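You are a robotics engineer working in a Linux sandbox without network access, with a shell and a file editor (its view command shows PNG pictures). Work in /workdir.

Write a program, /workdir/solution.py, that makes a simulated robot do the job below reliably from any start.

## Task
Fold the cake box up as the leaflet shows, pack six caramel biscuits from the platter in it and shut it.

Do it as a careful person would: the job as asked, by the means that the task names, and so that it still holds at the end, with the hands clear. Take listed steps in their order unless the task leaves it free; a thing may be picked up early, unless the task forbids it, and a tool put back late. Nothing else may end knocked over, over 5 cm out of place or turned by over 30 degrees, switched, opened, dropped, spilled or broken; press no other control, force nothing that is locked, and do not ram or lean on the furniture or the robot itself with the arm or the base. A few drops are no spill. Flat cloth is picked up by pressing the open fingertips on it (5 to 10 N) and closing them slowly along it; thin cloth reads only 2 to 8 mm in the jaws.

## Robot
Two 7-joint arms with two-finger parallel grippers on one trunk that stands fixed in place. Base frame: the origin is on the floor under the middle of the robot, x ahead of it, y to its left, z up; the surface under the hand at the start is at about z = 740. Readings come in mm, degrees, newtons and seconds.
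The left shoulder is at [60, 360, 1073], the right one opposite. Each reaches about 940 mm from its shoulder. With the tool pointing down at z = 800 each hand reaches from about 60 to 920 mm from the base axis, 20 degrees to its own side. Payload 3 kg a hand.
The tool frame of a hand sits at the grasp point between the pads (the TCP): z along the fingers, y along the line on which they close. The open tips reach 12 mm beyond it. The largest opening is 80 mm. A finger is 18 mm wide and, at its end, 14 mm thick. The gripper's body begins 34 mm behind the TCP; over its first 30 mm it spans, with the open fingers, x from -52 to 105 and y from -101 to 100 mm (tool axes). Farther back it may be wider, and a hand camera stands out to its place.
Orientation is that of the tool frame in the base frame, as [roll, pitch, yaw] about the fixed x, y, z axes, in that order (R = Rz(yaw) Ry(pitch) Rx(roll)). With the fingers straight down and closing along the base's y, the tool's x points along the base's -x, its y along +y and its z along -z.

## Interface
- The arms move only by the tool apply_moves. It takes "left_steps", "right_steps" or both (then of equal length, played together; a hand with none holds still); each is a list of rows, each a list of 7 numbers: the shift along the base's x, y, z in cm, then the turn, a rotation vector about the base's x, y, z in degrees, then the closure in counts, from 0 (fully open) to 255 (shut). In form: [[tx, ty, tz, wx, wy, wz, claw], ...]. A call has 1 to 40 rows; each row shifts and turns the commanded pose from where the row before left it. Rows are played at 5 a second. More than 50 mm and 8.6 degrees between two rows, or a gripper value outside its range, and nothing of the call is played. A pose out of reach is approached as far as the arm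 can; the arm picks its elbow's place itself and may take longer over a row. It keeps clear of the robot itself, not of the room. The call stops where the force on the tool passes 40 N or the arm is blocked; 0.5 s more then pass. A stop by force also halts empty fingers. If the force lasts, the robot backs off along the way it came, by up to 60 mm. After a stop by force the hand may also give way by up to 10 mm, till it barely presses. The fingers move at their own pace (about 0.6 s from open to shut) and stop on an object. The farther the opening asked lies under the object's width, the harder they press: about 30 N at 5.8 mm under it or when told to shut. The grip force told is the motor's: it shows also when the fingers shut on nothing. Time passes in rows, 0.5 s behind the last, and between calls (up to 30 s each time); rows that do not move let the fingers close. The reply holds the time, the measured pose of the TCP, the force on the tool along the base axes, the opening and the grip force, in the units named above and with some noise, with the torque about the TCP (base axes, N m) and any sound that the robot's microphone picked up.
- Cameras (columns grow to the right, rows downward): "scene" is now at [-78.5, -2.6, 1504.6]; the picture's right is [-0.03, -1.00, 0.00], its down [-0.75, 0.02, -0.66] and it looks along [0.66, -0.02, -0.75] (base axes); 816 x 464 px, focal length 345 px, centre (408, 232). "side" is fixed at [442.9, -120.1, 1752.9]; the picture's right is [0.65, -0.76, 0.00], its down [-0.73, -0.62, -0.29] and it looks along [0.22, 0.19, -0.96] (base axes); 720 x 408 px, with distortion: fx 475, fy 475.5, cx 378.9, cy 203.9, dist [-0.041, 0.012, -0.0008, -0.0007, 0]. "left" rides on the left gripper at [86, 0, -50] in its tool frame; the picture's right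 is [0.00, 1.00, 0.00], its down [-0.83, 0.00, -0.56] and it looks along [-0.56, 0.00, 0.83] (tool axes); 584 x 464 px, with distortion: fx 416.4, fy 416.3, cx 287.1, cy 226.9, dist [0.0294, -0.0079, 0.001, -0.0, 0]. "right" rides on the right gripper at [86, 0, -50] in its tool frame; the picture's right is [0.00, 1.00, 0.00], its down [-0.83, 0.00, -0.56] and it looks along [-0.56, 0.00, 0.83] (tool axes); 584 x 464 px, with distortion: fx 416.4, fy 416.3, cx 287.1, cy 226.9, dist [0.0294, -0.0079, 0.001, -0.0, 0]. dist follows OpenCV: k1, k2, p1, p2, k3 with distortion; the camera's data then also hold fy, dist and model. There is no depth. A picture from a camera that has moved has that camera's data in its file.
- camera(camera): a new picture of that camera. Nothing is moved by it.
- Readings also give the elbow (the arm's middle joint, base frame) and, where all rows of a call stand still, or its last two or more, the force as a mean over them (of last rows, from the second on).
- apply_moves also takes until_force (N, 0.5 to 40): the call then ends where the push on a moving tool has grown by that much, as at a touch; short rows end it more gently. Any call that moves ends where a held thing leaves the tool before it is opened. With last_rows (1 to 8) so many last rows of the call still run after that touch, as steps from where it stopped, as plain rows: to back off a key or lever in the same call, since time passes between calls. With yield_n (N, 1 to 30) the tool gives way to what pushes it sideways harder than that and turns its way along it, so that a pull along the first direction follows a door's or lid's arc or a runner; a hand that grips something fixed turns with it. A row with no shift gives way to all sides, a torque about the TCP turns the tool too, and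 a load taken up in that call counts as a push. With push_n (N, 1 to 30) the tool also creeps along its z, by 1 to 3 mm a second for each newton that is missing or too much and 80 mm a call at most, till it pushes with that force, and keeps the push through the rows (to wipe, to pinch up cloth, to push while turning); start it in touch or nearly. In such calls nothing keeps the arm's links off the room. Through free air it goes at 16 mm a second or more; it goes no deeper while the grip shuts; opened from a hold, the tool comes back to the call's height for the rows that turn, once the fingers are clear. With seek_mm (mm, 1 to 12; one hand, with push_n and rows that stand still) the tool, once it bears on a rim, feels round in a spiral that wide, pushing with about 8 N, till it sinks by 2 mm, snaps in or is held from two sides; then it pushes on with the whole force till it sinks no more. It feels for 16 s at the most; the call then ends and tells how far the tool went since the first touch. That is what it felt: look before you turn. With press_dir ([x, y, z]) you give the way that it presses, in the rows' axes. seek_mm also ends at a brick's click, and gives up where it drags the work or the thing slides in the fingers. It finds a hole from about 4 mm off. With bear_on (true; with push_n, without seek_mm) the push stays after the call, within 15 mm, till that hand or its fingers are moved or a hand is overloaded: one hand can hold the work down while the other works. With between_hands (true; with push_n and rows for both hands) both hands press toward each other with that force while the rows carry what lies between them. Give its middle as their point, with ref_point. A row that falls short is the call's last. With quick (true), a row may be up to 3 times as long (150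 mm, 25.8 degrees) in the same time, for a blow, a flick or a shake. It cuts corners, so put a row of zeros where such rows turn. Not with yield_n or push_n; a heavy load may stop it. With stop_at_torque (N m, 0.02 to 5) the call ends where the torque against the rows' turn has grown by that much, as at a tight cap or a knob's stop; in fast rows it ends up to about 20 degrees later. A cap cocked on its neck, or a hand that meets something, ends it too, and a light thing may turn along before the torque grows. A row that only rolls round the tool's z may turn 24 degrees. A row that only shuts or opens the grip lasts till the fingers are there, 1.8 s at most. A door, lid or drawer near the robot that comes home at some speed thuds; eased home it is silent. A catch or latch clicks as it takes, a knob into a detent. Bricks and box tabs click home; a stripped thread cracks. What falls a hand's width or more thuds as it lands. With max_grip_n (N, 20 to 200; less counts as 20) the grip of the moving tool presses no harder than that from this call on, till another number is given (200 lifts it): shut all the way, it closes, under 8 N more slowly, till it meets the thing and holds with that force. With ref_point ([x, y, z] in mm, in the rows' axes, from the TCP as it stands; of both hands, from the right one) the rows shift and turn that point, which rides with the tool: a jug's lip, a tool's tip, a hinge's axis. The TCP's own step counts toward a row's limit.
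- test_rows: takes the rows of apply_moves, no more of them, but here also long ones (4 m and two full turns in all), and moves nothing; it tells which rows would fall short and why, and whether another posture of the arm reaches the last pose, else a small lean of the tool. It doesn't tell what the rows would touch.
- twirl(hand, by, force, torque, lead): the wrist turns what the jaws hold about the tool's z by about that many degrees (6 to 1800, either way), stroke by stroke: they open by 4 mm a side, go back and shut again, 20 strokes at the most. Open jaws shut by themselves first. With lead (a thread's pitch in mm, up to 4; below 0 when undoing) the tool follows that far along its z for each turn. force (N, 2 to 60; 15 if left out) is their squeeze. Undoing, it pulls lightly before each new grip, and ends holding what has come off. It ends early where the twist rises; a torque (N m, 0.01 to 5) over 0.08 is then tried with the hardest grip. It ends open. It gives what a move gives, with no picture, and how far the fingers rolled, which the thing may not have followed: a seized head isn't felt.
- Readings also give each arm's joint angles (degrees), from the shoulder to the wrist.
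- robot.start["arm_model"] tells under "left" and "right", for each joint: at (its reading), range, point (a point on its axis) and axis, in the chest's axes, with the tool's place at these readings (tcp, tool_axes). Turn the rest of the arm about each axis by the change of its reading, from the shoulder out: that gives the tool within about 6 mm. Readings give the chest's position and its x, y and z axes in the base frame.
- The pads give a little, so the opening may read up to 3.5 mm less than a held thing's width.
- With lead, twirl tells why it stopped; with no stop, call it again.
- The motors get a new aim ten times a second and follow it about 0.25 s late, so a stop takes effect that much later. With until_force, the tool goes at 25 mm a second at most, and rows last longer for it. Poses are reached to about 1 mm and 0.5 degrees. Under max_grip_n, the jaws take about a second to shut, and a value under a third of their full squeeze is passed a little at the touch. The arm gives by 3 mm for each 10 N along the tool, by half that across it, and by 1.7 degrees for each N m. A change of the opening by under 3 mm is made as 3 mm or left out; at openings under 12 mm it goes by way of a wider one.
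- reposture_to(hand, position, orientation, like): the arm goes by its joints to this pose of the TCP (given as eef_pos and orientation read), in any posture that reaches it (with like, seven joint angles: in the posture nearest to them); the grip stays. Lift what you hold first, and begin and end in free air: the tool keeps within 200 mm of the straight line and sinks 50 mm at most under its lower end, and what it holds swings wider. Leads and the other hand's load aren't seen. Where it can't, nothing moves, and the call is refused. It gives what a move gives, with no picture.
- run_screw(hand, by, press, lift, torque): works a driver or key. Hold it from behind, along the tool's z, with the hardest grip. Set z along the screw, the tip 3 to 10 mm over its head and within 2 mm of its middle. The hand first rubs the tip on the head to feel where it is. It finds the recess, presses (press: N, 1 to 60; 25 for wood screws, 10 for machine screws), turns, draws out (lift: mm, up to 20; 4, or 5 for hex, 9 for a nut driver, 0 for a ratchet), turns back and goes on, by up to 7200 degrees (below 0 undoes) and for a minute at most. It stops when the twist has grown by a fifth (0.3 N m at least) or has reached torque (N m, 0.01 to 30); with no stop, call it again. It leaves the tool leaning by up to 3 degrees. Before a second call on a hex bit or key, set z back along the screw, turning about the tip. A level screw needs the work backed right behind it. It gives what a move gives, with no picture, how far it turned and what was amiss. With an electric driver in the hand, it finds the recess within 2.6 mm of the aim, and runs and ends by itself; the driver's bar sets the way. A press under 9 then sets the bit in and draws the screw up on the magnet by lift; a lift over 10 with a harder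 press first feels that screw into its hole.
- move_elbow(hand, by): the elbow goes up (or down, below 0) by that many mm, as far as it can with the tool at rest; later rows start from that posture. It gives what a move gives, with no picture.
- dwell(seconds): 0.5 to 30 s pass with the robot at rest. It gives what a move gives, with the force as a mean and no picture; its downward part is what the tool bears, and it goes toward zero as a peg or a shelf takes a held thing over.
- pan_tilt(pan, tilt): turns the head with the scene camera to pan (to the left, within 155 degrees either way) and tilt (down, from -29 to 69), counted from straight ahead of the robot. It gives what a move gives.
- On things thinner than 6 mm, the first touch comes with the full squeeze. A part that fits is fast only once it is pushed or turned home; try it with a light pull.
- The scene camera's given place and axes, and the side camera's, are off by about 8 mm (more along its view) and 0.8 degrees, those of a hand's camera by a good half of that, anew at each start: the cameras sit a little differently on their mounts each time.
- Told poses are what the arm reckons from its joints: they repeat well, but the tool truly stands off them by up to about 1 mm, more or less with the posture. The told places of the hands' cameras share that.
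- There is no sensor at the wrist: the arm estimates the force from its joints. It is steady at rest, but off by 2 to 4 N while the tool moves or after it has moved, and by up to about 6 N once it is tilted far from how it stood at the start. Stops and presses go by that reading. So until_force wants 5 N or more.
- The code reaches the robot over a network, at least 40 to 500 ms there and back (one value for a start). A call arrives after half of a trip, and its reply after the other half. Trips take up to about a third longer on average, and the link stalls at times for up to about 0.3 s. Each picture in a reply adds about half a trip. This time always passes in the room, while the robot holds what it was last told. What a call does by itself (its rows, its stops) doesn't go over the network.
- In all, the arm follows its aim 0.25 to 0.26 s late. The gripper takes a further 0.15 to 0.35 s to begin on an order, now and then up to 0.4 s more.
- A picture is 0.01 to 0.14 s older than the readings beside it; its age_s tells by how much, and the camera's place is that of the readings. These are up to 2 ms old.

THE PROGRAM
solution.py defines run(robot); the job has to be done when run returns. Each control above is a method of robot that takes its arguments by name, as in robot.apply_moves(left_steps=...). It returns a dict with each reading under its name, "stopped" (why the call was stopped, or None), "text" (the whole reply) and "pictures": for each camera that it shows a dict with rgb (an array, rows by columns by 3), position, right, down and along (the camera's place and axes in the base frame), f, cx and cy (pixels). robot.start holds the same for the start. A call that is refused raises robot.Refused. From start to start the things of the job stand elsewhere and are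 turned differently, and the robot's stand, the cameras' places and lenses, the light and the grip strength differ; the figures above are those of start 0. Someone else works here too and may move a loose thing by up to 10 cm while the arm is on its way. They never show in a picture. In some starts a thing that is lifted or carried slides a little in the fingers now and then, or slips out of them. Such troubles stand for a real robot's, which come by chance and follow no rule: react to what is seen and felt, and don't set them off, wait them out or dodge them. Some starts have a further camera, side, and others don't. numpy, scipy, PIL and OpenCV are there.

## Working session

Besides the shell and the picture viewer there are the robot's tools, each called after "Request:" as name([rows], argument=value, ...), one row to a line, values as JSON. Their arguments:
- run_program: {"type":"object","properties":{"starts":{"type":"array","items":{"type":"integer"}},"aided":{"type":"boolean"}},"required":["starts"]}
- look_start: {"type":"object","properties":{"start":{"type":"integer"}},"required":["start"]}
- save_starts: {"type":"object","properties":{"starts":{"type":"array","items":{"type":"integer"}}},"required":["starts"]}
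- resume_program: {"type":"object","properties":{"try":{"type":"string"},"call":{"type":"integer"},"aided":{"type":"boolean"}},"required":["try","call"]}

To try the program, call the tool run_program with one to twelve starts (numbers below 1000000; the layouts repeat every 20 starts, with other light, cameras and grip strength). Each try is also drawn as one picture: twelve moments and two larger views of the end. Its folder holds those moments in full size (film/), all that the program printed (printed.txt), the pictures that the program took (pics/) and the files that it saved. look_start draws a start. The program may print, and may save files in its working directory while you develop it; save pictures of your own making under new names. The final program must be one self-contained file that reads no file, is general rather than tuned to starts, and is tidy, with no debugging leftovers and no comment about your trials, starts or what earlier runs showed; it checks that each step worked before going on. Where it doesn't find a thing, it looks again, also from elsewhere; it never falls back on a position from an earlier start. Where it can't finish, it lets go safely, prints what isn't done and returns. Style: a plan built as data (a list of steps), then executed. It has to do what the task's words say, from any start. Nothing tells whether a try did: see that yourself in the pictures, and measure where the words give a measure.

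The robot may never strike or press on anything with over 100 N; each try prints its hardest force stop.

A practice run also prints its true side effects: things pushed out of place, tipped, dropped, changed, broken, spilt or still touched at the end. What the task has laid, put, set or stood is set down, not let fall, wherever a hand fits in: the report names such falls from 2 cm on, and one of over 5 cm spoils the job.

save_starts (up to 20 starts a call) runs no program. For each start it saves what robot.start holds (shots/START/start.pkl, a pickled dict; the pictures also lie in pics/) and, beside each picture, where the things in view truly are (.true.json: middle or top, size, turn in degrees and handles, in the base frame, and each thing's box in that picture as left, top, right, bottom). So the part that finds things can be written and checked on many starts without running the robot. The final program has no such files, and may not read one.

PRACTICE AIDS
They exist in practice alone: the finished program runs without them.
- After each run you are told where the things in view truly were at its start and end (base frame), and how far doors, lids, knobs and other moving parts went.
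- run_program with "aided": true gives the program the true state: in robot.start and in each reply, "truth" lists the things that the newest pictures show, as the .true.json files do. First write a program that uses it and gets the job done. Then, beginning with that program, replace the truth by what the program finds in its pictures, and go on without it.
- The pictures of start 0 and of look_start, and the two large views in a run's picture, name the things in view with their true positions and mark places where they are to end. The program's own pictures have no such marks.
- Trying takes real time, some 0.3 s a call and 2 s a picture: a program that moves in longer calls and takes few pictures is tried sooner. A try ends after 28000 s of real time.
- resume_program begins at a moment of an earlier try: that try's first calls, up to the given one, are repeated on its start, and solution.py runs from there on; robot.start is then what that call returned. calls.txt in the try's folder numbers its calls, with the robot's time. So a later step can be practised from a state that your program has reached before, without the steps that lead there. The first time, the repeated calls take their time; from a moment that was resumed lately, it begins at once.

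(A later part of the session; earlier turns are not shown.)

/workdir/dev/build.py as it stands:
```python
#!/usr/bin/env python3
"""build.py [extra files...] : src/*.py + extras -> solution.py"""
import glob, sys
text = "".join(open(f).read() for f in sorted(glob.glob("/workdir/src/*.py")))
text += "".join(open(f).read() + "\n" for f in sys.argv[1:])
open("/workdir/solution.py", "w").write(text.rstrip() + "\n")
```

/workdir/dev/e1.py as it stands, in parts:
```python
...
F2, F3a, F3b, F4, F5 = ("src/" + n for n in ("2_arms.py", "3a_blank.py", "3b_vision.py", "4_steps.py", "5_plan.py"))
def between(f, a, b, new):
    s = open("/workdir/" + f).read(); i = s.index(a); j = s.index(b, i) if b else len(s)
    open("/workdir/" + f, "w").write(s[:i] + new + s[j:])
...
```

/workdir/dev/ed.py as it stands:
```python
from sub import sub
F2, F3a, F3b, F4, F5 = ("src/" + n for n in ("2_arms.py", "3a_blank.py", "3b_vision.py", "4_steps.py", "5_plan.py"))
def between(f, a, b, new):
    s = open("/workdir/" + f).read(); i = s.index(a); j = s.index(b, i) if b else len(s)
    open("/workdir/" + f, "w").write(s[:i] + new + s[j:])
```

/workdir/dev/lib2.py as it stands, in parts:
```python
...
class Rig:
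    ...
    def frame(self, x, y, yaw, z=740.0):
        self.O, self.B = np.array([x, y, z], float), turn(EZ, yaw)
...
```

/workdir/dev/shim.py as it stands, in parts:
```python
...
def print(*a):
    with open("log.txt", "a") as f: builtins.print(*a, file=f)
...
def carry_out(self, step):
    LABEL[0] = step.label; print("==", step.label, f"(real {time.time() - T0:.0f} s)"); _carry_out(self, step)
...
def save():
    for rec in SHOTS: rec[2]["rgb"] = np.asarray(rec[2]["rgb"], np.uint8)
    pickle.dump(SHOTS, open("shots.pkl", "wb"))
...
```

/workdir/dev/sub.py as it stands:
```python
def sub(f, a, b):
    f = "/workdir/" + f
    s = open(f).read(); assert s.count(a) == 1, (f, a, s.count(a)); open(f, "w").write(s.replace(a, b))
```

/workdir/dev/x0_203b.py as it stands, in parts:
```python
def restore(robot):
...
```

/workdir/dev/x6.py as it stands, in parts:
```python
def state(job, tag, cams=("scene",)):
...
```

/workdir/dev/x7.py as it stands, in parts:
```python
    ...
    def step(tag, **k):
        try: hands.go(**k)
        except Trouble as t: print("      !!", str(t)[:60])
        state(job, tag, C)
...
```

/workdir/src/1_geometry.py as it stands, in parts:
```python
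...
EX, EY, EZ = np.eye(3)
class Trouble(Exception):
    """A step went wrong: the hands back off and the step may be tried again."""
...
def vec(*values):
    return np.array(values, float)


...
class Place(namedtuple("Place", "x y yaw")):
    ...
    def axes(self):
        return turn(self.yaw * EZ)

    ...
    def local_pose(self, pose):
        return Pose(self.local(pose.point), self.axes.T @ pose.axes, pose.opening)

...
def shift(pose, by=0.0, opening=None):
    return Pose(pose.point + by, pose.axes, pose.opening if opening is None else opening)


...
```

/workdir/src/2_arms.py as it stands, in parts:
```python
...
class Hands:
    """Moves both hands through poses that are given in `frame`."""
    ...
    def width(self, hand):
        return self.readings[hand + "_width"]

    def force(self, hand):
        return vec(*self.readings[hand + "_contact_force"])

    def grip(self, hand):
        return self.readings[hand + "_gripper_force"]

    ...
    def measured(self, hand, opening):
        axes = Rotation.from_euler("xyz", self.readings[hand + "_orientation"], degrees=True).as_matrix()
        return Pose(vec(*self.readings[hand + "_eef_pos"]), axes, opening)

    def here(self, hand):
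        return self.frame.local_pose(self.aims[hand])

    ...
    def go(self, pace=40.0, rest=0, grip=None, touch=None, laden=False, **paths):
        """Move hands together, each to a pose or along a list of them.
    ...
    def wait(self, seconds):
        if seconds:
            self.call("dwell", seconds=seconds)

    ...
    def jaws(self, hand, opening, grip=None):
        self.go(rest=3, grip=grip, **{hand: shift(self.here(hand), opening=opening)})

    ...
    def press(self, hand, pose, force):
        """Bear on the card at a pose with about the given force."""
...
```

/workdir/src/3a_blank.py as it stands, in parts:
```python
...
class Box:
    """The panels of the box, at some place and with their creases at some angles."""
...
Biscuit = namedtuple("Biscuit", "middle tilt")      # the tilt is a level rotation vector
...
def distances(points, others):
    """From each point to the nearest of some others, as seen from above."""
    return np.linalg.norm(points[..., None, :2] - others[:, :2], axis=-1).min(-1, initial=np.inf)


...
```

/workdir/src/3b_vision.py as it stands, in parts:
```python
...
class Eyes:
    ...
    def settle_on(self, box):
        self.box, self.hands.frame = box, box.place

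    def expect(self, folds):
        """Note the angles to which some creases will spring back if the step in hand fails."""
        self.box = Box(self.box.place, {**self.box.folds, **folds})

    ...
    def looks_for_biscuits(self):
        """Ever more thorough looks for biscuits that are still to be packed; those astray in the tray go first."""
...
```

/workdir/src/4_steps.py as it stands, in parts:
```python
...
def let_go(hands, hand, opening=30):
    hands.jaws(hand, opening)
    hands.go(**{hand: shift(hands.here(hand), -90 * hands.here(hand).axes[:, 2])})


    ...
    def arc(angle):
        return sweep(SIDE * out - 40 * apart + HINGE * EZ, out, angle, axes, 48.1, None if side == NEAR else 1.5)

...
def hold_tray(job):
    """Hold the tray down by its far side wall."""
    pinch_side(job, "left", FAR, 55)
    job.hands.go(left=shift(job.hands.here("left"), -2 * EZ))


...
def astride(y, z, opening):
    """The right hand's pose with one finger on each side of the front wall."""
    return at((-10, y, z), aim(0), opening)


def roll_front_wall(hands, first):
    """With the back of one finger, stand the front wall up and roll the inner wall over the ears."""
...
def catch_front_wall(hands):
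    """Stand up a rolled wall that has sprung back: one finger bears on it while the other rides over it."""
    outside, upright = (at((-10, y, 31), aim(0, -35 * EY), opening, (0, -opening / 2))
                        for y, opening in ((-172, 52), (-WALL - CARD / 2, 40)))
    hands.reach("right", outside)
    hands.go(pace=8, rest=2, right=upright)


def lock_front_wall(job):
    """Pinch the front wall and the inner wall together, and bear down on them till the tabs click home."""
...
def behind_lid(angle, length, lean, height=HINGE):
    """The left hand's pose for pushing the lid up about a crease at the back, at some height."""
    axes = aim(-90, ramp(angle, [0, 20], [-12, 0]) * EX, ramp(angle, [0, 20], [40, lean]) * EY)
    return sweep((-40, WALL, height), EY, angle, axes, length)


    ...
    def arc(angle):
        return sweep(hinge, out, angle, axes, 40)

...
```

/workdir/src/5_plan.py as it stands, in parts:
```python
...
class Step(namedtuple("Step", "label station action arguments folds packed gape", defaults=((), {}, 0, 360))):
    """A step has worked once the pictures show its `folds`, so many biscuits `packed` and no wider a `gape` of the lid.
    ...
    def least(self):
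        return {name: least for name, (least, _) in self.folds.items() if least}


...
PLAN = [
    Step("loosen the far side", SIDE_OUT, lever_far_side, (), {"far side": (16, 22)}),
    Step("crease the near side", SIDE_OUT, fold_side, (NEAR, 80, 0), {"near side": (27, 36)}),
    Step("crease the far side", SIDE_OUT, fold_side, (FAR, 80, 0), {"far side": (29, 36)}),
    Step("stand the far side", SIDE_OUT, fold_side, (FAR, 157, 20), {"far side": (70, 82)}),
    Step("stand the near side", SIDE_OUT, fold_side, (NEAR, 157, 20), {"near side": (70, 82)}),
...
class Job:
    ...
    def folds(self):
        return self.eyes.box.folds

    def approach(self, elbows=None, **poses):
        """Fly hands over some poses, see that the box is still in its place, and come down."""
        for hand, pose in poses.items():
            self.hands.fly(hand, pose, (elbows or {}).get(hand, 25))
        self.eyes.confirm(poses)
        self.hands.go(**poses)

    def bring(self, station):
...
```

```bash
cd /workdir/dev; cp ed.py e1.py; cat >> e1.py <<'E'
between(F4, '''def lock_front_wall(job):''', '''def behind_lid(''', '''def lock_front_wall(job):
    """Pinch the front wall and the inner wall together, and bear down on them with the palm till the tabs click home.

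    The pinch is eased first, so that the pads can slide down the walls."""
    hands = job.hands
    hold_tray(job)
    if job.folds["wall top"] < 20:
        roll_front_wall(hands, job.folds["front wall"] - 5)
    else:
        catch_front_wall(hands)
    job.eyes.expect({"front wall": 51, "wall top": 52, "inner wall": 58})
    hands.go(pace=5, rest=2, right=[astride(-83.5, 30, 36), astride(-85, 9, 36)])
    for eased in (7.5, 6.5, 8):
        hands.go(pace=5, rest=3, right=astride(-90.5, 11, 0))
        for _ in range(10):
            if hands.width("right") > 10:
                hands.wait(1.5)
        hands.jaws("right", eased)
        hands.press("right", astride(-90.5, 6, eased), 26)
        hands.go(pace=5, rest=2, right=astride(-90.5, 11, 30))
        if hands.clicks >= TABS:
            break
    hands.go(right=[astride(-90.5, 62, 30), astride(-150, 102, 30)])
    let_go(hands, "left")


''')
sub(F4, '''    job.approach(**{worker: shift(arc(first), 25 * out), holder: shift(pin, 9 * EZ)})
    hands.press(holder, pin, 18)
    hands.go(pace=8, **{worker: arc(first)})
''', '''    beside = shift(arc(first), 25 * out)
    job.approach(**{worker: shift(beside, 9 * EZ), holder: shift(pin, 9 * EZ)})
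    hands.press(holder, pin, 18)
    hands.go(pace=5, **{worker: [beside, arc(first)]})
''')
sub(F3a, '''LID_END = 321.5     # Y of the tuck flap's crease in the flat blank
''', '''LID_END = 321.5     # Y of the tuck flap's crease in the flat blank
TABS = 2            # on the inner wall; each clicks into a slot of the base
''')
sub(F5, '''class Step(namedtuple("Step", "label station action arguments folds packed gape", defaults=((), {}, 0, 360))):
    """A step has worked once the pictures show its `folds`, so many biscuits `packed` and no wider a `gape` of the lid.

    A fold is given by its least and its usual angle; one that ends up hidden has no least."""
''', '''class Step(namedtuple("Step", "label station action arguments folds packed gape clicks", defaults=((), {}, 0, 360, 0))):
    """A step has worked once the pictures show its `folds`, so many biscuits `packed` and no wider a `gape` of the lid,
    and so many `clicks` have been heard.

    A fold is given by its least and its usual angle; one that ends up hidden has no least."""
''')
sub(F5, '''"inner wall": (None, 93)}),''', '''"inner wall": (None, 93)}, clicks=TABS),''')
sub(F5, '''                and len(self.eyes.packed) >= step.packed and self.eyes.box.gape <= step.gape)''',
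 '''                and len(self.eyes.packed) >= step.packed and self.eyes.box.gape <= step.gape
                and self.hands.clicks >= step.clicks)''')
sub(F5, '''print(f"{step.label}: the pictures do not show it done")''', '''print(f"{step.label}: it does not prove done")''')
E
python3 e1.py; cd ..; grep -n "click" src/*.py; ls dev/x0_*; ls runs | grep -E "^09[8]"; for s in 306 308 309 311 318; do grep -E "w(2\.[0-9]|8\.[0-9]|9\.[0-9]) " runs/098_start$s/log.txt | head -2 | cut -c1-100; done
```

```text
src/2_arms.py:91:        self.clicks = 0
src/2_arms.py:118:        self.clicks += self.readings["text"].count("click")
src/3a_blank.py:13:TABS = 2            # on the inner wall; each clicks into a slot of the base
src/4_steps.py:207:    """Pinch the front wall and the inner wall together, and bear down on them with the palm till the tabs click home.
src/4_steps.py:226:        if hands.clicks >= TABS:
src/5_plan.py:13:class Step(namedtuple("Step", "label station action arguments folds packed gape clicks", defaults=((), {}, 0, 360, 0))):
src/5_plan.py:15:    and so many `clicks` have been heard.
src/5_plan.py:41:         {"front wall": (80, 90), "wall top": (None, 86), "inner wall": (None, 93)}, clicks=TABS),
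src/5_plan.py:85:                and self.hands.clicks >= step.clicks)
dev/x0_120.py
dev/x0_125.py
dev/x0_136.py
dev/x0_137.py
dev/x0_203.py
dev/x0_203b.py
dev/x0_309.py
dev/x0_310.py
098_start306
098_start308
098_start309
098_start310
098_start311
098_start318
 v c191 [341] apply L[88.6 29.8 19.8] F[-0.  0.  0.] w2.8 
 v c192 [341] apply L[89.  29.6 22.5] F[-1.  0. -1.] w2.8 
 v c173 [313] apply L[89.1 30.7 20. ] F[0. 0. 0.] w2.7 
 v c174 [314] apply L[89.7 30.8 23. ] F[0. 1. 0.] w2.7 
 v c190 [351] apply L[88.8 30.2 20.4] F[-2.  1. -1.] w2.7 
 v c191 [352] apply L[89.3 30.3 23.4] F[-1.  2. -1.] w2.7 
 v c173 [303] apply L[89.  30.3 19.3] F[ 3. -1.  3.] w2.5 
 v c174 [304] apply L[89.3 30.6 22.5] F[ 3. -1.  1.] w2.5 
 v c174 [370] apply L[88.9 30.5 20.2] F[1. 1. 1.] w2.8 
 v c175 [371] apply L[89.9 30.3 23.1] F[2. 1. 0.] w2.8 
```

```bash
cd /workdir; cat > dev/x5.py <<'E'
def run(robot):
  try:
    job = restore(robot); hands, eyes = job.hands, job.eyes
    eyes.settle_on(Box(vec(*eyes.box.place) + ERR, eyes.box.folds))
    step = [s for s in PLAN if s.label == "lock the front wall"][0]
    inner, press = Hands.call, Hands.press
    def call(self, control, **arguments):
        try: inner(self, control, **arguments)
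        finally:
            p = self.here("right").point
            if (control == "dwell" or "right_steps" in arguments) and p[2] < 45 and p[1] > -140:
                r = self.readings; q = self.frame.local_pose(self.measured("right", 0))
                tag = f"{(q.point + 12 * q.axes[:, 2])[1:]} F{(self.force('right') @ self.frame.axes).round()} w{self.width('right'):.1f} g{self.grip('right'):.0f}"
                state(job, tag, ("scene", "left")) if LOOK else print("    ", tag)
    def press2(self, hand, pose, force):
        if BREAK and hand == "right":
            BREAK.pop(); self.go(pace=4, right=shift(pose, -4 * EZ, 0)); self.go(pace=2, rest=4, right=shift(pose, -4.5 * EZ, 19)); raise Trouble("TEST")
        press(self, hand, pose, force)
    Hands.call, Hands.press = call, press2
    job.bring = lambda station, bring=job.bring, n=[0]: (n.append(0), len(n) > 2 and bring(station))
    job.carry_out(step)
  except Exception: print(traceback.format_exc())
  finally: save()
LOOK = True
BREAK = [1]
ERR = (0, 0, 0)
E
dev/X 310 "0, 0, 0"
```

```text
(no output)
```

Request:
resume_program(try="098_start310", call=317, aided=true)

```text
start 310: the program ran to its end; ended at 721 s after 40 calls; force stops 0; side effects: none; picture: runs/104_start310/film.png
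truly, at the start (base frame, mm): cake box middle [550.0, 149.0, 741.0], turned -21.0 degrees; caramel biscuit middle [594.0, -170.0, 758.0], turned -7.0 degrees; cake box inside top [550.0, 151.0, 743.0], turned -21.0 degrees; caramel biscuit middle [676.0, -241.0, 758.0], turned 113.0 degrees; caramel biscuit middle [598.0, -245.0, 758.0], turned 33.0 degrees; caramel biscuit middle [520.0, -250.0, 758.0], turned -47.0 degrees; caramel biscuit middle [672.0, -165.0, 758.0], turned 73.0 degrees; caramel biscuit middle [516.0, -174.0, 758.0], turned -87.0 degrees; cake box right side middle [656.0, 109.0, 741.0], turned to 0.0 degrees (shut 90.0, open 0.0); platter middle [596.0, -207.0, 744.0], turned -87.0 degrees; cake box front wall middle [507.0, 38.0, 741.0], turned to -0.0 degrees (shut 90.0, open 0.0); cake box right front ear middle [613.0, -4.0, 741.0], turned to -0.0 degrees (shut 90.0, open 0.0); cake box wall top middle [497.0, 12.0, 741.0], turned to -0.0 degrees (shut 90.0, open 0.0); cake box back wall middle [592.0, 261.0, 741.0], turned to -0.0 degrees (shut 90.0, open 0.0); cake box right back ear middle [698.0, 220.0, 741.0], turned to 0.0 degrees (shut 90.0, open 0.0); cake box left side middle [443.0, 190.0, 741.0], turned to 0.0 degrees (shut 90.0, open 0.0)
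truly, at the end (base frame, mm): cake box middle [464.0, 237.0, 742.0], turned 1.0 degrees; caramel biscuit middle [594.0, -170.0, 758.0], turned -7.0 degrees; cake box inside top [464.0, 239.0, 743.0], turned 1.0 degrees; caramel biscuit middle [676.0, -241.0, 758.0], turned 113.0 degrees; caramel biscuit middle [598.0, -245.0, 758.0], turned 33.0 degrees; caramel biscuit middle [520.0, -250.0, 758.0], turned -47.0 degrees; caramel biscuit middle [672.0, -165.0, 758.0], turned 73.0 degrees; caramel biscuit middle [516.0, -174.0, 758.0], turned -87.0 degrees; cake box wall top middle [465.0, 146.0, 791.0], turned to 87.4 degrees (shut 90.0, open 0.0); cake box front wall middle [465.0, 143.0, 766.0], turned to 89.4 degrees (shut 90.0, open 0.0); cake box inner wall middle [465.0, 150.0, 767.0], turned to 91.8 degrees (shut 90.0, open 0.0); cake box left front ear middle [404.0, 145.0, 766.0], turned to 89.6 degrees (shut 90.0, open 0.0); cake box right front ear middle [525.0, 147.0, 766.0], turned to 89.6 degrees (shut 90.0, open 0.0); cake box lid middle [462.0, 471.0, 741.0], turned to 0.0 degrees (shut 90.0, open 0.0); cake box lid flap middle [460.0, 580.0, 742.0], turned to 0.1 degrees (shut 90.0, open 0.0); cake box right lid wing middle [566.0, 475.0, 742.0], turned to 1.1 degrees (shut 90.0, open 0.0)
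truly, parts that move: cake box right side turns from 90 (shut) to 0 (open) degrees: 0 at the start, 0 to 138 on the way, 90.4 at the end; cake box front wall turns from 90 (shut) to 0 (open) degrees: -0 at the start, -0 to 90.9 on the way, 89.4 at the end; cake box right front ear turns from 90 (shut) to 0 (open) degrees: -0 at the start, -7.3 to 149.9 on the way, 89.6 at the end; cake box wall top turns from 90 (shut) to 0 (open) degrees: -0 at the start, -0.2 to 97.8 on the way, 87.4 at the end; cake box back wall turns from 90 (shut) to 0 (open) degrees: -0 at the start, -0.2 to 13.9 on the way, -0 at the end; cake box right back ear turns from 90 (shut) to 0 (open) degrees: 0 at the start, -7.2 to 145.1 on the way, 85.6 at the end; cake box left side turns from 90 (shut) to 0 (open) degrees: 0 at the start, 0 to 139.2 on the way, 89.1 at the end; cake box inner wall turns from 90 (shut) to 0 (open) degrees: 0 at the start, 0 to 108.4 on the way, 91.8 at the end
```

```bash
cd /workdir; dev/LL 150
```

```text
/workdir/runs/104_start310
== lock the front wall (real 375 s)
 [-83.1 10.4] F[-1. 2. 5.] w36.4 g1: FW90.5 wt97.8 iw52.9 tab y-63.4 z6.0 [ 0.3 -0.6 1. ]
 [-92.2 12.6] F[-4. -4. 7.] w8.8 g34: FW90.3 wt71.8 iw108.4 tab y-88.1 z3.1 [ 1.3 -0.6 1. ]
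 [-92. 12.6] F[-4. -4. 8.] w9.2 g11: FW90.2 wt71.9 iw108.2 tab y-88.0 z3.1 [ 1.3 -0.6 1. ]
 [-91.9 12.3] F[-9. -9. 26.] w9.2 g34: FW90.4 wt73.6 iw106.6 tab y-88.0 z2.8 [ 1.3 -0.6 1. ]
 c25 [688] apply R[ -9.1 -89.4 5.9] F[-3. -1. 12.] w19.0 g0.0 ['heard: click, click']
 [-89.4 5.9] F[-3. -1. 12.] w19.0 g0: FW90.5 wt87.4 iw91.8 tab y-86.9 z1.2 [ 1.3 -0.6 1. ]
lock the front wall: TEST
 survey c38 [718] #12 [463.9 239.2 0.8] err[0. 2. 0.] 0.91 FW89 wt86 iw93 nbe88 fbe88 
 survey c40 [718] #14 [463.9 239.1 0.8] err[0. 2. 0.] 0.91 FW89 wt86 iw93 nbe88 fbe88 
```

```bash
cd /workdir; sed -i 's/self.go(pace=4, right=shift(pose, -4 \* EZ, 0)); self.go(pace=2, rest=4, right=shift(pose, -4.5 \* EZ, 19))/self.go(pace=4, rest=4, right=shift(pose, 3 * EZ, 14)); self.go(pace=2, rest=4, right=shift(pose, -7 * EZ, 14))/' dev/x5.py; dev/X 310 "2, 3, 1"
```

```text
(no output)
```

Request:
resume_program(try="098_start310", call=317, aided=true)

```text
start 310: the program ran to its end; ended at 781 s after 86 calls; force stops 0; side effects: none; picture: runs/105_start310/film.png
truly, at the start (base frame, mm): cake box middle [550.0, 149.0, 741.0], turned -21.0 degrees; caramel biscuit middle [594.0, -170.0, 758.0], turned -7.0 degrees; cake box inside top [550.0, 151.0, 743.0], turned -21.0 degrees; caramel biscuit middle [676.0, -241.0, 758.0], turned 113.0 degrees; caramel biscuit middle [598.0, -245.0, 758.0], turned 33.0 degrees; caramel biscuit middle [520.0, -250.0, 758.0], turned -47.0 degrees; caramel biscuit middle [672.0, -165.0, 758.0], turned 73.0 degrees; caramel biscuit middle [516.0, -174.0, 758.0], turned -87.0 degrees; cake box right side middle [656.0, 109.0, 741.0], turned to 0.0 degrees (shut 90.0, open 0.0); platter middle [596.0, -207.0, 744.0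], turned -87.0 degrees; cake box front wall middle [507.0, 38.0, 741.0], turned to -0.0 degrees (shut 90.0, open 0.0); cake box right front ear middle [613.0, -4.0, 741.0], turned to -0.0 degrees (shut 90.0, open 0.0); cake box wall top middle [497.0, 12.0, 741.0], turned to -0.0 degrees (shut 90.0, open 0.0); cake box back wall middle [592.0, 261.0, 741.0], turned to -0.0 degrees (shut 90.0, open 0.0); cake box right back ear middle [698.0, 220.0, 741.0], turned to 0.0 degrees (shut 90.0, open 0.0); cake box left side middle [443.0, 190.0, 741.0], turned to 0.0 degrees (shut 90.0, open 0.0)
truly, at the end (base frame, mm): cake box middle [464.0, 236.0, 741.0], turned 2.0 degrees; caramel biscuit middle [594.0, -170.0, 758.0], turned -7.0 degrees; cake box inside top [464.0, 238.0, 743.0], turned 2.0 degrees; caramel biscuit middle [676.0, -241.0, 758.0], turned 113.0 degrees; caramel biscuit middle [598.0, -245.0, 758.0], turned 33.0 degrees; caramel biscuit middle [520.0, -250.0, 758.0], turned -47.0 degrees; caramel biscuit middle [672.0, -165.0, 758.0], turned 73.0 degrees; caramel biscuit middle [516.0, -174.0, 758.0], turned -87.0 degrees; cake box wall top middle [467.0, 145.0, 791.0], turned to 83.2 degrees (shut 90.0, open 0.0); cake box front wall middle [467.0, 142.0, 766.0], turned to 89.5 degrees (shut 90.0, open 0.0); cake box inner wall middle [467.0, 149.0, 767.0], turned to 95.9 degrees (shut 90.0, open 0.0); cake box left front ear middle [406.0, 143.0, 767.0], turned to 89.6 degrees (shut 90.0, open 0.0); cake box right front ear middle [527.0, 147.0, 766.0], turned to 89.6 degrees (shut 90.0, open 0.0); cake box lid middle [457.0, 470.0, 741.0], turned to -0.0 degrees (shut 90.0, open 0.0); cake box lid flap middle [454.0, 579.0, 742.0], turned to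 0.1 degrees (shut 90.0, open 0.0); cake box right lid wing middle [561.0, 476.0, 742.0], turned to 1.3 degrees (shut 90.0, open 0.0)
truly, parts that move: cake box right side turns from 90 (shut) to 0 (open) degrees: 0 at the start, 0 to 90.5 on the way, 90.1 at the end; cake box front wall turns from 90 (shut) to 0 (open) degrees: -0 at the start, -0 to 91.1 on the way, 89.5 at the end; cake box right front ear turns from 90 (shut) to 0 (open) degrees: -0 at the start, -0 to 106.5 on the way, 89.6 at the end; cake box wall top turns from 90 (shut) to 0 (open) degrees: -0 at the start, -0 to 93.9 on the way, 83.2 at the end; cake box back wall turns from 90 (shut) to 0 (open) degrees: -0 at the start, -0 to 1.1 on the way, -0 at the end; cake box right back ear turns from 90 (shut) to 0 (open) degrees: 0 at the start, 0 to 85.6 on the way, 85.5 at the end; cake box left side turns from 90 (shut) to 0 (open) degrees: 0 at the start, 0 to 83.2 on the way, 83.2 at the end; cake box inner wall turns from 90 (shut) to 0 (open) degrees: 1.4 at the start, 1.3 to 110 on the way, 95.9 at the end
```

```bash
cd /workdir; dev/LL 150; sed -i 's/^BREAK = .*/BREAK = []/' dev/x5.py; dev/X 310 "-2, -4, -1.5"
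```

```text
/workdir/runs/105_start310
== lock the front wall (real 1 s)
 [-84.5 9. ] F[-0. 4. 3.] w36.0 g1: FW88.3 wt93.9 iw52.0 tab y-60.2 z9.9 [-0.8 -5.6 1. ]
 [-92.4 11.3] F[ -6. -10. 7.] w11.6 g21: FW90.4 wt70.4 iw109.7 tab y-88.1 z3.2 [ 1.2 -2.6 1. ]
 [-93.6 11.2] F[-3. -6. 3.] w8.8 g34: FW90.4 wt70.5 iw109.6 tab y-88.1 z3.2 [ 1.2 -2.6 1. ]
 [-93.5 11.2] F[-2. -6. 3.] w9.2 g11: FW90.4 wt70.5 iw109.6 tab y-88.1 z3.2 [ 1.2 -2.6 1. ]
 [-91.6 10.5] F[-2. -4. 8.] w15.0 g5: FW90.2 wt70.4 iw102.1 tab y-81.6 z3.6 [ 0.2 -3.6 1. ]
 [-91.4 7.7] F[-5. -9. 22.] w15.6 g6: FW90.2 wt71.0 iw101.1 tab y-81.2 z3.6 [ 0.2 -3.6 1. ]
lock the front wall: TEST
 [-90.3 7.7] F[-5. -8. 22.] w25.5 g0: FW90.5 wt71.2 iw100.6 tab y-80.9 z3.5 [ 1.2 -3.6 1. ]
 survey c44 [726] #16 [463.8 237.1 1.7] err[0. 1. 0.] 0.89 FW52 wt52/49 iw58/62 nbe88 fbe88 
 [-84.7 9.1] F[-1. 3. 4.] w36.4 g1: FW88.0 wt65.3 iw87.5 tab y-65.9 z10.3 [ 0.2 -1.1 1. ]
 [-90.9 9.9] F[-1. -0. 3.] w8.8 g35: FW90.0 wt70.2 iw109.9 tab y-88.1 z3.3 [ 1.2 -0.1 2. ]
 [-90.8 10.2] F[-1. -1. 2.] w9.2 g12: FW90.0 wt70.3 iw109.8 tab y-88.1 z3.3 [ 0.2 -0.1 2. ]
 c64 [756] apply R[ -9.2 -91. 7.1] F[-0. -2. 18.] w9.2 g11.5 ['heard: click, click']
 [-91. 7.1] F[-0. -2. 18.] w9.2 g12: FW89.9 wt80.0 iw100.4 tab y-88.1 z2.1 [ 1.2 -0.1 1. ]
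 [-91. 6.9] F[-0. -2. 25.] w9.2 g11: FW89.7 wt80.5 iw99.9 tab y-88.0 z2.1 [ 1.2 -0.1 1. ]
 [-90.9 6.7] F[-1. -3. 28.] w9.5 g12: FW89.7 wt82.4 iw98.0 tab y-88.0 z1.9 [ 1.2 -0.1 1. ]
 [-90.4 10.7] F[-2. 1. 1.] w30.3 g0: FW89.5 wt83.3 iw95.9 tab y-87.0 z1.8 [ 0.2 -1.1 1. ]
 survey c86 [780] #33 [463.7 237.8 1.9] err[0. 2. 0.] 0.89 FW89 wt86/83 iw93/96 nbe88 fbe88 
```

Request:
resume_program(try="098_start310", call=317, aided=true)

```text
start 310: the program ran to its end; ended at 711 s after 41 calls; force stops 0; side effects: none; picture: runs/106_start310/film.png
truly, at the start (base frame, mm): cake box middle [550.0, 149.0, 741.0], turned -21.0 degrees; caramel biscuit middle [594.0, -170.0, 758.0], turned -7.0 degrees; cake box inside top [550.0, 151.0, 743.0], turned -21.0 degrees; caramel biscuit middle [676.0, -241.0, 758.0], turned 113.0 degrees; caramel biscuit middle [598.0, -245.0, 758.0], turned 33.0 degrees; caramel biscuit middle [520.0, -250.0, 758.0], turned -47.0 degrees; caramel biscuit middle [672.0, -165.0, 758.0], turned 73.0 degrees; caramel biscuit middle [516.0, -174.0, 758.0], turned -87.0 degrees; cake box right side middle [656.0, 109.0, 741.0], turned to 0.0 degrees (shut 90.0, open 0.0); platter middle [596.0, -207.0, 744.0], turned -87.0 degrees; cake box front wall middle [507.0, 38.0, 741.0], turned to -0.0 degrees (shut 90.0, open 0.0); cake box right front ear middle [613.0, -4.0, 741.0], turned to -0.0 degrees (shut 90.0, open 0.0); cake box wall top middle [497.0, 12.0, 741.0], turned to -0.0 degrees (shut 90.0, open 0.0); cake box back wall middle [592.0, 261.0, 741.0], turned to -0.0 degrees (shut 90.0, open 0.0); cake box right back ear middle [698.0, 220.0, 741.0], turned to 0.0 degrees (shut 90.0, open 0.0); cake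 box left side middle [443.0, 190.0, 741.0], turned to 0.0 degrees (shut 90.0, open 0.0)
truly, at the end (base frame, mm): cake box middle [462.0, 239.0, 741.0], turned -1.0 degrees; caramel biscuit middle [594.0, -170.0, 758.0], turned -7.0 degrees; cake box inside top [462.0, 241.0, 743.0], turned -1.0 degrees; caramel biscuit middle [676.0, -241.0, 758.0], turned 113.0 degrees; caramel biscuit middle [598.0, -245.0, 758.0], turned 33.0 degrees; caramel biscuit middle [520.0, -250.0, 758.0], turned -47.0 degrees; caramel biscuit middle [672.0, -165.0, 758.0], turned 73.0 degrees; caramel biscuit middle [516.0, -174.0, 758.0], turned -87.0 degrees; cake box wall top middle [461.0, 147.0, 791.0], turned to 82.4 degrees (shut 90.0, open 0.0); cake box front wall middle [461.0, 144.0, 766.0], turned to 89.5 degrees (shut 90.0, open 0.0); cake box inner wall middle [461.0, 151.0, 767.0], turned to 96.7 degrees (shut 90.0, open 0.0); cake box right front ear middle [521.0, 147.0, 766.0], turned to 89.6 degrees (shut 90.0, open 0.0); cake box left front ear middle [400.0, 149.0, 767.0], turned to 89.6 degrees (shut 90.0, open 0.0); cake box lid middle [466.0, 472.0, 741.0], turned to -0.0 degrees (shut 90.0, open 0.0); cake box lid flap middle [468.0, 582.0, 742.0], turned to 0.1 degrees (shut 90.0, open 0.0); cake box left lid wing middle [362.0, 477.0, 742.0], turned to 0.1 degrees (shut 90.0, open 0.0)
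truly, parts that move: cake box right side turns from 90 (shut) to 0 (open) degrees: 0 at the start, 0 to 90 on the way, 89.7 at the end; cake box front wall turns from 90 (shut) to 0 (open) degrees: -0 at the start, -0 to 89.9 on the way, 89.5 at the end; cake box right front ear turns from 90 (shut) to 0 (open) degrees: -0 at the start, -0 to 89.6 on the way, 89.6 at the end; cake box wall top turns from 90 (shut) to 0 (open) degrees: -0 at the start, -0 to 97.3 on the way, 82.4 at the end; cake box back wall turns from 90 (shut) to 0 (open) degrees: -0 at the start, -0 to 0.1 on the way, 0 at the end; cake box right back ear turns from 90 (shut) to 0 (open) degrees: 0 at the start, 0 to 85.6 on the way, 85.5 at the end; cake box left side turns from 90 (shut) to 0 (open) degrees: 0 at the start, 0 to 83 on the way, 82.8 at the end; cake box inner wall turns from 90 (shut) to 0 (open) degrees: 1.4 at the start, 1.3 to 108.7 on the way, 96.7 at the end
```

```bash
cd /workdir; dev/LL 150
```

```text
/workdir/runs/106_start310
== lock the front wall (real 1 s)
 [-83.1 10.9] F[-0. 3. 5.] w36.4 g1: FW89.8 wt97.2 iw60.2 tab y-68.7 z3.9 [0.2 5.4 1. ]
 [-89.1 14.4] F[-1. 2. 8.] w8.8 g35: FW89.9 wt71.5 iw108.7 tab y-88.1 z3.1 [0.3 2.4 1. ]
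 [-88.6 14.4] F[-1. 2. 0.] w9.2 g11: FW89.9 wt71.6 iw108.5 tab y-88.0 z3.1 [1.2 3.4 1. ]
 c22 [687] apply R[ -9.6 -89. 6.6] F[ 0. 6. 19.] w9.2 g11.3 ['heard: click, click']
 [-89. 6.6] F[ 0. 6. 19.] w9.2 g11: FW89.6 wt81.9 iw98.6 tab y-88.1 z1.9 [1.3 2.4 1. ]
 [-88.9 6.5] F[ 1. 4. 24.] w9.5 g11: FW89.6 wt82.0 iw98.5 tab y-88.1 z1.9 [1.3 2.4 1. ]
 [-90.4 10.6] F[0. 2. 2.] w30.3 g0: FW89.5 wt82.4 iw96.7 tab y-86.9 z1.9 [0.2 4.4 1. ]
 survey c41 [710] #14 [462. 240.6 -0.8] err[0. 2. 0.] 0.94 FW89 wt86/82 iw93/97 nbe88 fbe88 
```

```bash
cd /workdir/dev; cp ed.py e1.py; cat >> e1.py <<'E'
sub(F4, '''        if hands.clicks >= TABS:
            break
''', '''        if hands.clicks >= TABS:
            hands.press("right", astride(-90.5, 6, 30), 25)     # seats them fully
            break
''')
sub(F3b, '''        self.mislaid = False                # one has been taken, but not set down
''', '''        self.mislaid = False                # one has been taken, but not set down
        self.false_leads = np.zeros((0, 3))     # places at which a closer look showed no biscuit
''')
sub(F3b, '''        for found in self.looks_for_biscuits():
            if len(found):
                return Biscuit(min(found, key=lambda middle: math.hypot(*middle[:2]) - 5 * middle[2]), np.zeros(3))
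        raise Trouble("no further biscuit was found")
''', '''        for found in self.looks_for_biscuits():
            found = found[distances(found, self.false_leads) > 15]
            if len(found):
                return Biscuit(min(found, key=lambda middle: math.hypot(*middle[:2]) - 5 * middle[2]), np.zeros(3))
        self.false_leads = self.false_leads[:0]
        raise Trouble("no further biscuit was found")
''')
E
grep -n "not where it was seen" -B3 -A3 ../src/3b_vision.py
```

```text
381-        found = [Biscuit(place.local(middle), tilt @ place.axes) for middle, tilt in found]
382-        found = [other for other in found if (np.linalg.norm(self.packed - other.middle, axis=1) > 15).all()]
383-        if not found:
384:            raise Trouble("the biscuit is not where it was seen")
385-        biscuit = min(found, key=lambda other: math.dist(other.middle[:2], guess[:2]) - 3.5 * other.middle[2])
386-        bottom = CARD if beyond_walls(guess) < 0 else PLATTER
387-        others = np.vstack([place.local(find_discs(shot, place.world(guess), 110, bottom, 0.55)), self.packed])
```

```bash
cd /workdir/dev; cp ed.py e1.py; cat >> e1.py <<'E'
sub(F4, '''        if hands.clicks >= TABS:
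            break
''', '''        if hands.clicks >= TABS:
            hands.press("right", astride(-90.5, 6, 30), 25)     # seats them fully
            break
''')
sub(F3b, '''        self.mislaid = False                # one has been taken, but not set down
''', '''        self.mislaid = False                # one has been taken, but not set down
        self.false_leads = []               # places at which a closer look showed none
''')
sub(F3b, '''            if len(found):
                return Biscuit(min(''', '''            found = [middle for middle in found if sum(math.dist(middle, lead) < 15 for lead in self.false_leads) < 2]
            if found:
                return Biscuit(min(''')
sub(F3b, '''            raise Trouble("the biscuit is not where it was seen")''', '''            self.false_leads.append(guess)
            raise Trouble("the biscuit is not where it was seen")''')
E
python3 e1.py; cd ..; python3 dev/build.py; python3 dev/lint.py; awk 'length>120{print FILENAME": "FNR}' src/*.py; python3 dev/build.py dev/shim.py; python3 -m py_compile solution.py
```

```text
src/2_arms.py: 210
```

Request:
run_program(starts=[309,310,320,321,322,323,324,325,326,327,328,331], aided=true)

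```text
start 309: the program ran to its end; ended at 1596 s after 771 calls; force stops 1, the hardest at 40 N; side effects: caramel cake broken; caramel cake broken; picture: runs/107_start309/film.png
truly, at the start (base frame, mm): cake box middle [569.0, 201.0, 741.0], turned 7.0 degrees; caramel biscuit middle [669.0, -121.0, 758.0], turned 108.0 degrees; cake box inside top [569.0, 203.0, 743.0], turned 7.0 degrees; caramel biscuit middle [516.0, -40.0, 758.0], turned -92.0 degrees; caramel biscuit middle [672.0, -45.0, 758.0], turned 68.0 degrees; caramel biscuit middle [591.0, -118.0, 758.0], turned 28.0 degrees; caramel biscuit middle [594.0, -43.0, 758.0], turned -12.0 degrees; caramel biscuit middle [513.0, -116.0, 758.0], turned -52.0 degrees; cake box right side middle [683.0, 215.0, 741.0], turned to 0.0 degrees (shut 90.0, open 0.0); cake box front wall middle [584.0, 83.0, 741.0], turned to -0.0 degrees (shut 90.0, open 0.0); cake box back wall middle [555.0, 319.0, 741.0], turned to -0.0 degrees (shut 90.0, open 0.0); cake box right front ear middle [697.0, 96.0, 741.0], turned to -0.0 degrees (shut 90.0, open 0.0); cake box wall top middle [588.0, 55.0, 741.0], turned to -0.0 degrees (shut 90.0, open 0.0); cake box left side middle [456.0, 187.0, 741.0], turned to 0.0 degrees (shut 90.0, open 0.0); cake box right back ear middle [668.0, 333.0, 741.0], turned to 0.0 degrees (shut 90.0, open 0.0); cake box inner wall middle [591.0, 28.0, 741.0], turned to 0.0 degrees (shut 90.0, open 0.0)
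truly, at the end (base frame, mm): cake box middle [494.0, 172.0, 741.0], turned 16.0 degrees; caramel biscuit middle [510.0, 235.0, 753.0], turned -2.0 degrees; cake box inside top [493.0, 174.0, 743.0], turned 16.0 degrees; caramel biscuit middle [445.0, 216.0, 753.0], turned -179.0 degrees; caramel biscuit middle [524.0, 185.0, 753.0], turned 141.0 degrees; caramel biscuit middle [459.0, 167.0, 753.0], turned -161.0 degrees; caramel biscuit middle [9348.0, -7552.0, -59990.0], turned -12.0 degrees; caramel biscuit middle [9349.0, -6552.0, -59990.0], turned -52.0 degrees; cake box right lid wing middle [510.0, 422.0, 761.0], turned to 98.0 degrees (shut 90.0, open 0.0); cake box lid flap middle [404.0, 495.0, 757.0], turned to 50.8 degrees (shut 90.0, open 0.0); cake box lid middle [431.0, 397.0, 742.0], turned to -1.1 degrees (shut 90.0, open 0.0); cake box left lid wing middle [350.0, 378.0, 761.0], turned to 95.5 degrees (shut 90.0, open 0.0); cake box right back ear middle [529.0, 278.0, 766.0], turned to 86.4 degrees (shut 90.0, open 0.0); cake box back wall middle [462.0, 287.0, 742.0], turned to 1.0 degrees (shut 90.0, open 0.0); cake box left back ear middle [409.0, 244.0, 766.0], turned to 88.2 degrees (shut 90.0, open 0.0); cake box right side middle [580.0, 196.0, 766.0], turned to 89.8 degrees (shut 90.0, open 0.0)
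truly, parts that move: cake box right side turns from 90 (shut) to 0 (open) degrees: 0 at the start, 0 to 139 on the way, 89.8 at the end; cake box front wall turns from 90 (shut) to 0 (open) degrees: -0 at the start, -0.6 to 90.9 on the way, 89.4 at the end; cake box back wall turns from 90 (shut) to 0 (open) degrees: -0 at the start, -0.1 to 20.1 on the way, 1 at the end; cake box right front ear turns from 90 (shut) to 0 (open) degrees: -0 at the start, -9.3 to 150.1 on the way, 89.6 at the end; cake box wall top turns from 90 (shut) to 0 (open) degrees: -0 at the start, -0.2 to 96.9 on the way, 88.4 at the end; cake box left side turns from 90 (shut) to 0 (open) degrees: 0 at the start, 0 to 138.9 on the way, 89.9 at the end; cake box right back ear turns from 90 (shut) to 0 (open) degrees: 0 at the start, -9.3 to 146.2 on the way, 86.4 at the end; cake box inner wall turns from 90 (shut) to 0 (open) degrees: 0 at the start, 0 to 108.5 on the way, 90.7 at the end

start 310: the program ran to its end; ended at 1784 s after 862 calls; force stops 0; side effects: caramel cake broken; picture: runs/107_start310/film.png
truly, at the start (base frame, mm): cake box middle [550.0, 149.0, 741.0], turned -21.0 degrees; caramel biscuit middle [594.0, -170.0, 758.0], turned -7.0 degrees; cake box inside top [550.0, 151.0, 743.0], turned -21.0 degrees; caramel biscuit middle [676.0, -241.0, 758.0], turned 113.0 degrees; caramel biscuit middle [598.0, -245.0, 758.0], turned 33.0 degrees; caramel biscuit middle [520.0, -250.0, 758.0], turned -47.0 degrees; caramel biscuit middle [672.0, -165.0, 758.0], turned 73.0 degrees; caramel biscuit middle [516.0, -174.0, 758.0], turned -87.0 degrees; cake box right side middle [656.0, 109.0, 741.0], turned to 0.0 degrees (shut 90.0,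 open 0.0); platter middle [596.0, -207.0, 744.0], turned -87.0 degrees; cake box front wall middle [507.0, 38.0, 741.0], turned to -0.0 degrees (shut 90.0, open 0.0); cake box right front ear middle [613.0, -4.0, 741.0], turned to -0.0 degrees (shut 90.0, open 0.0); cake box wall top middle [497.0, 12.0, 741.0], turned to -0.0 degrees (shut 90.0, open 0.0); cake box back wall middle [592.0, 261.0, 741.0], turned to -0.0 degrees (shut 90.0, open 0.0); cake box right back ear middle [698.0, 220.0, 741.0], turned to 0.0 degrees (shut 90.0, open 0.0); cake box left side middle [443.0, 190.0, 741.0], turned to 0.0 degrees (shut 90.0, open 0.0)
truly, at the end (base frame, mm): cake box middle [493.0, 175.0, 741.0], turned 15.0 degrees; caramel biscuit middle [509.0, 238.0, 753.0], turned 3.0 degrees; cake box inside top [493.0, 176.0, 743.0], turned 15.0 degrees; caramel biscuit middle [444.0, 221.0, 753.0], turned 82.0 degrees; caramel biscuit middle [525.0, 188.0, 753.0], turned 163.0 degrees; caramel biscuit middle [458.0, 171.0, 753.0], turned 124.0 degrees; caramel biscuit middle [536.0, 144.0, 753.0], turned -152.0 degrees; caramel biscuit middle [9349.0, -6652.0, -59990.0], turned -47.0 degrees; cake box right lid wing middle [511.0, 425.0, 761.0], turned to 96.4 degrees (shut 90.0, open 0.0); cake box lid flap middle [405.0, 498.0, 758.0], turned to 53.2 degrees (shut 90.0, open 0.0); cake box lid middle [432.0, 400.0, 742.0], turned to -1.4 degrees (shut 90.0, open 0.0); cake box left lid wing middle [351.0, 381.0, 761.0], turned to 95.6 degrees (shut 90.0, open 0.0); cake box right back ear middle [528.0, 281.0, 766.0], turned to 85.9 degrees (shut 90.0, open 0.0); cake box back wall middle [462.0, 290.0, 742.0], turned to 1.2 degrees (shut 90.0, open 0.0); cake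 box left back ear middle [409.0, 248.0, 766.0], turned to 87.5 degrees (shut 90.0, open 0.0); red t-shirt middle [776.0, -407.0, 772.0], its own corners (two of the hem, then the upper outer ends) [[758.0, -416.0, 761.0], [779.0, -422.0, 741.0], [795.0, -347.0, 741.0], [800.0, -512.0, 747.0]], the middle of its top edge [838.0, -411.0, 741.0], 19% lying open
truly, parts that move: cake box right side turns from 90 (shut) to 0 (open) degrees: 0 at the start, 0 to 137.6 on the way, 90.3 at the end; cake box front wall turns from 90 (shut) to 0 (open) degrees: -0 at the start, -0.1 to 90.8 on the way, 89.4 at the end; cake box right front ear turns from 90 (shut) to 0 (open) degrees: -0 at the start, -6.3 to 148.8 on the way, 89.6 at the end; cake box wall top turns from 90 (shut) to 0 (open) degrees: -0 at the start, -0.2 to 97.8 on the way, 88.1 at the end; cake box back wall turns from 90 (shut) to 0 (open) degrees: -0 at the start, -0.7 to 13.2 on the way, 1.2 at the end; cake box right back ear turns from 90 (shut) to 0 (open) degrees: 0 at the start, -6.3 to 145.2 on the way, 85.9 at the end; cake box left side turns from 90 (shut) to 0 (open) degrees: 0 at the start, 0 to 138.8 on the way, 89.6 at the end; cake box inner wall turns from 90 (shut) to 0 (open) degrees: 0 at the start, 0 to 109.5 on the way, 91.1 at the end

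start 320: the program ran to its end; ended at 1419 s after 746 calls; force stops 1, the hardest at 40 N; side effects: caramel cake broken; caramel cake broken; picture: runs/107_start320/film.png
truly, at the start (base frame, mm): cake box middle [527.0, 110.0, 741.0], turned -3.0 degrees; caramel biscuit middle [764.0, -233.0, 758.0], turned 82.0 degrees; cake box inside top [527.0, 112.0, 743.0], turned -3.0 degrees; caramel biscuit middle [775.0, -158.0, 758.0], turned 122.0 degrees; caramel biscuit middle [687.0, -222.0, 758.0], turned 162.0 degrees; caramel biscuit middle [698.0, -147.0, 758.0], turned -158.0 degrees; caramel biscuit middle [610.0, -211.0, 758.0], turned -118.0 degrees; caramel biscuit middle [621.0, -136.0, 758.0], turned -78.0 degrees; cake box right back ear middle [648.0, 222.0, 741.0], turned to 0.0 degrees (shut 90.0, open 0.0); cake box back wall middle [534.0, 229.0, 741.0], turned to -0.0 degrees (shut 90.0, open 0.0); cake box right side middle [641.0, 103.0, 741.0], turned to 0.0 degrees (shut 90.0, open 0.0); cake box right lid wing middle [645.0, 340.0, 741.0], turned to 0.0 degrees (shut 90.0, open 0.0); cake box lid middle [541.0, 343.0, 741.0], turned to 0.0 degrees (shut 90.0, open 0.0); cake box inner wall middle [516.0, -64.0, 741.0], turned to 0.0 degrees (shut 90.0, open 0.0); cake box left back ear middle [420.0, 236.0, 741.0], turned to 0.0 degrees (shut 90.0, open 0.0); platter middle [693.0, -185.0, 744.0], turned 82.0 degrees
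truly, at the end (base frame, mm): cake box middle [493.0, 172.0, 741.0], turned 15.0 degrees; caramel biscuit middle [509.0, 236.0, 753.0], turned -47.0 degrees; cake box inside top [493.0, 174.0, 743.0], turned 15.0 degrees; caramel biscuit middle [444.0, 217.0, 753.0], turned -27.0 degrees; caramel biscuit middle [522.0, 185.0, 753.0], turned -149.0 degrees; caramel biscuit middle [457.0, 170.0, 753.0], turned -107.0 degrees; caramel biscuit middle [9350.0, -5650.0, -59990.0], turned 78.0 degrees; caramel biscuit middle [9350.0, -10650.0, -59990.0], turned -78.0 degrees; red t-shirt middle [776.0, -408.0, 771.0], its own corners (two of the hem, then the upper outer ends) [[758.0, -416.0, 761.0], [779.0, -422.0, 741.0], [795.0, -347.0, 741.0], [800.0, -512.0, 747.0]], the middle of its top edge [838.0, -411.0, 741.0], 19% lying open; cake box right lid wing middle [511.0, 422.0, 761.0], turned to 97.5 degrees (shut 90.0, open 0.0); cake box lid flap middle [406.0, 496.0, 758.0], turned to 52.2 degrees (shut 90.0, open 0.0); cake box lid middle [433.0, 397.0, 742.0], turned to -1.2 degrees (shut 90.0, open 0.0); cake box left lid wing middle [352.0, 379.0, 761.0], turned to 97.0 degrees (shut 90.0, open 0.0); cake box right back ear middle [529.0, 278.0, 766.0], turned to 86.9 degrees (shut 90.0, open 0.0); cake box back wall middle [462.0, 287.0, 742.0], turned to 1.1 degrees (shut 90.0, open 0.0); cake box left back ear middle [409.0, 245.0, 766.0], turned to 88.6 degrees (shut 90.0, open 0.0)
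truly, parts that move: cake box right back ear turns from 90 (shut) to 0 (open) degrees: 0 at the start, -6.6 to 147.3 on the way, 86.9 at the end; cake box back wall turns from 90 (shut) to 0 (open) degrees: -0 at the start, -0.9 to 15 on the way, 1.1 at the end; cake box right side turns from 90 (shut) to 0 (open) degrees: 0 at the start, 0 to 137.8 on the way, 89.8 at the end; cake box right lid wing turns from 90 (shut) to 0 (open) degrees: 0 at the start, 0 to 165.7 on the way, 97.5 at the end; cake box lid turns from 90 (shut) to 0 (open) degrees: 0 at the start, -2.7 to 11.6 on the way, -1.2 at the end; cake box inner wall turns from 90 (shut) to 0 (open) degrees: 0 at the start, 0 to 108.5 on the way, 90.5 at the end; cake box left back ear turns from 90 (shut) to 0 (open) degrees: 0 at the start, -9.8 to 150.3 on the way, 88.6 at the end; cake box right front ear turns from 90 (shut) to 0 (open) degrees: -0 at the start, -6.6 to 147.3 on the way, 89.6 at the end

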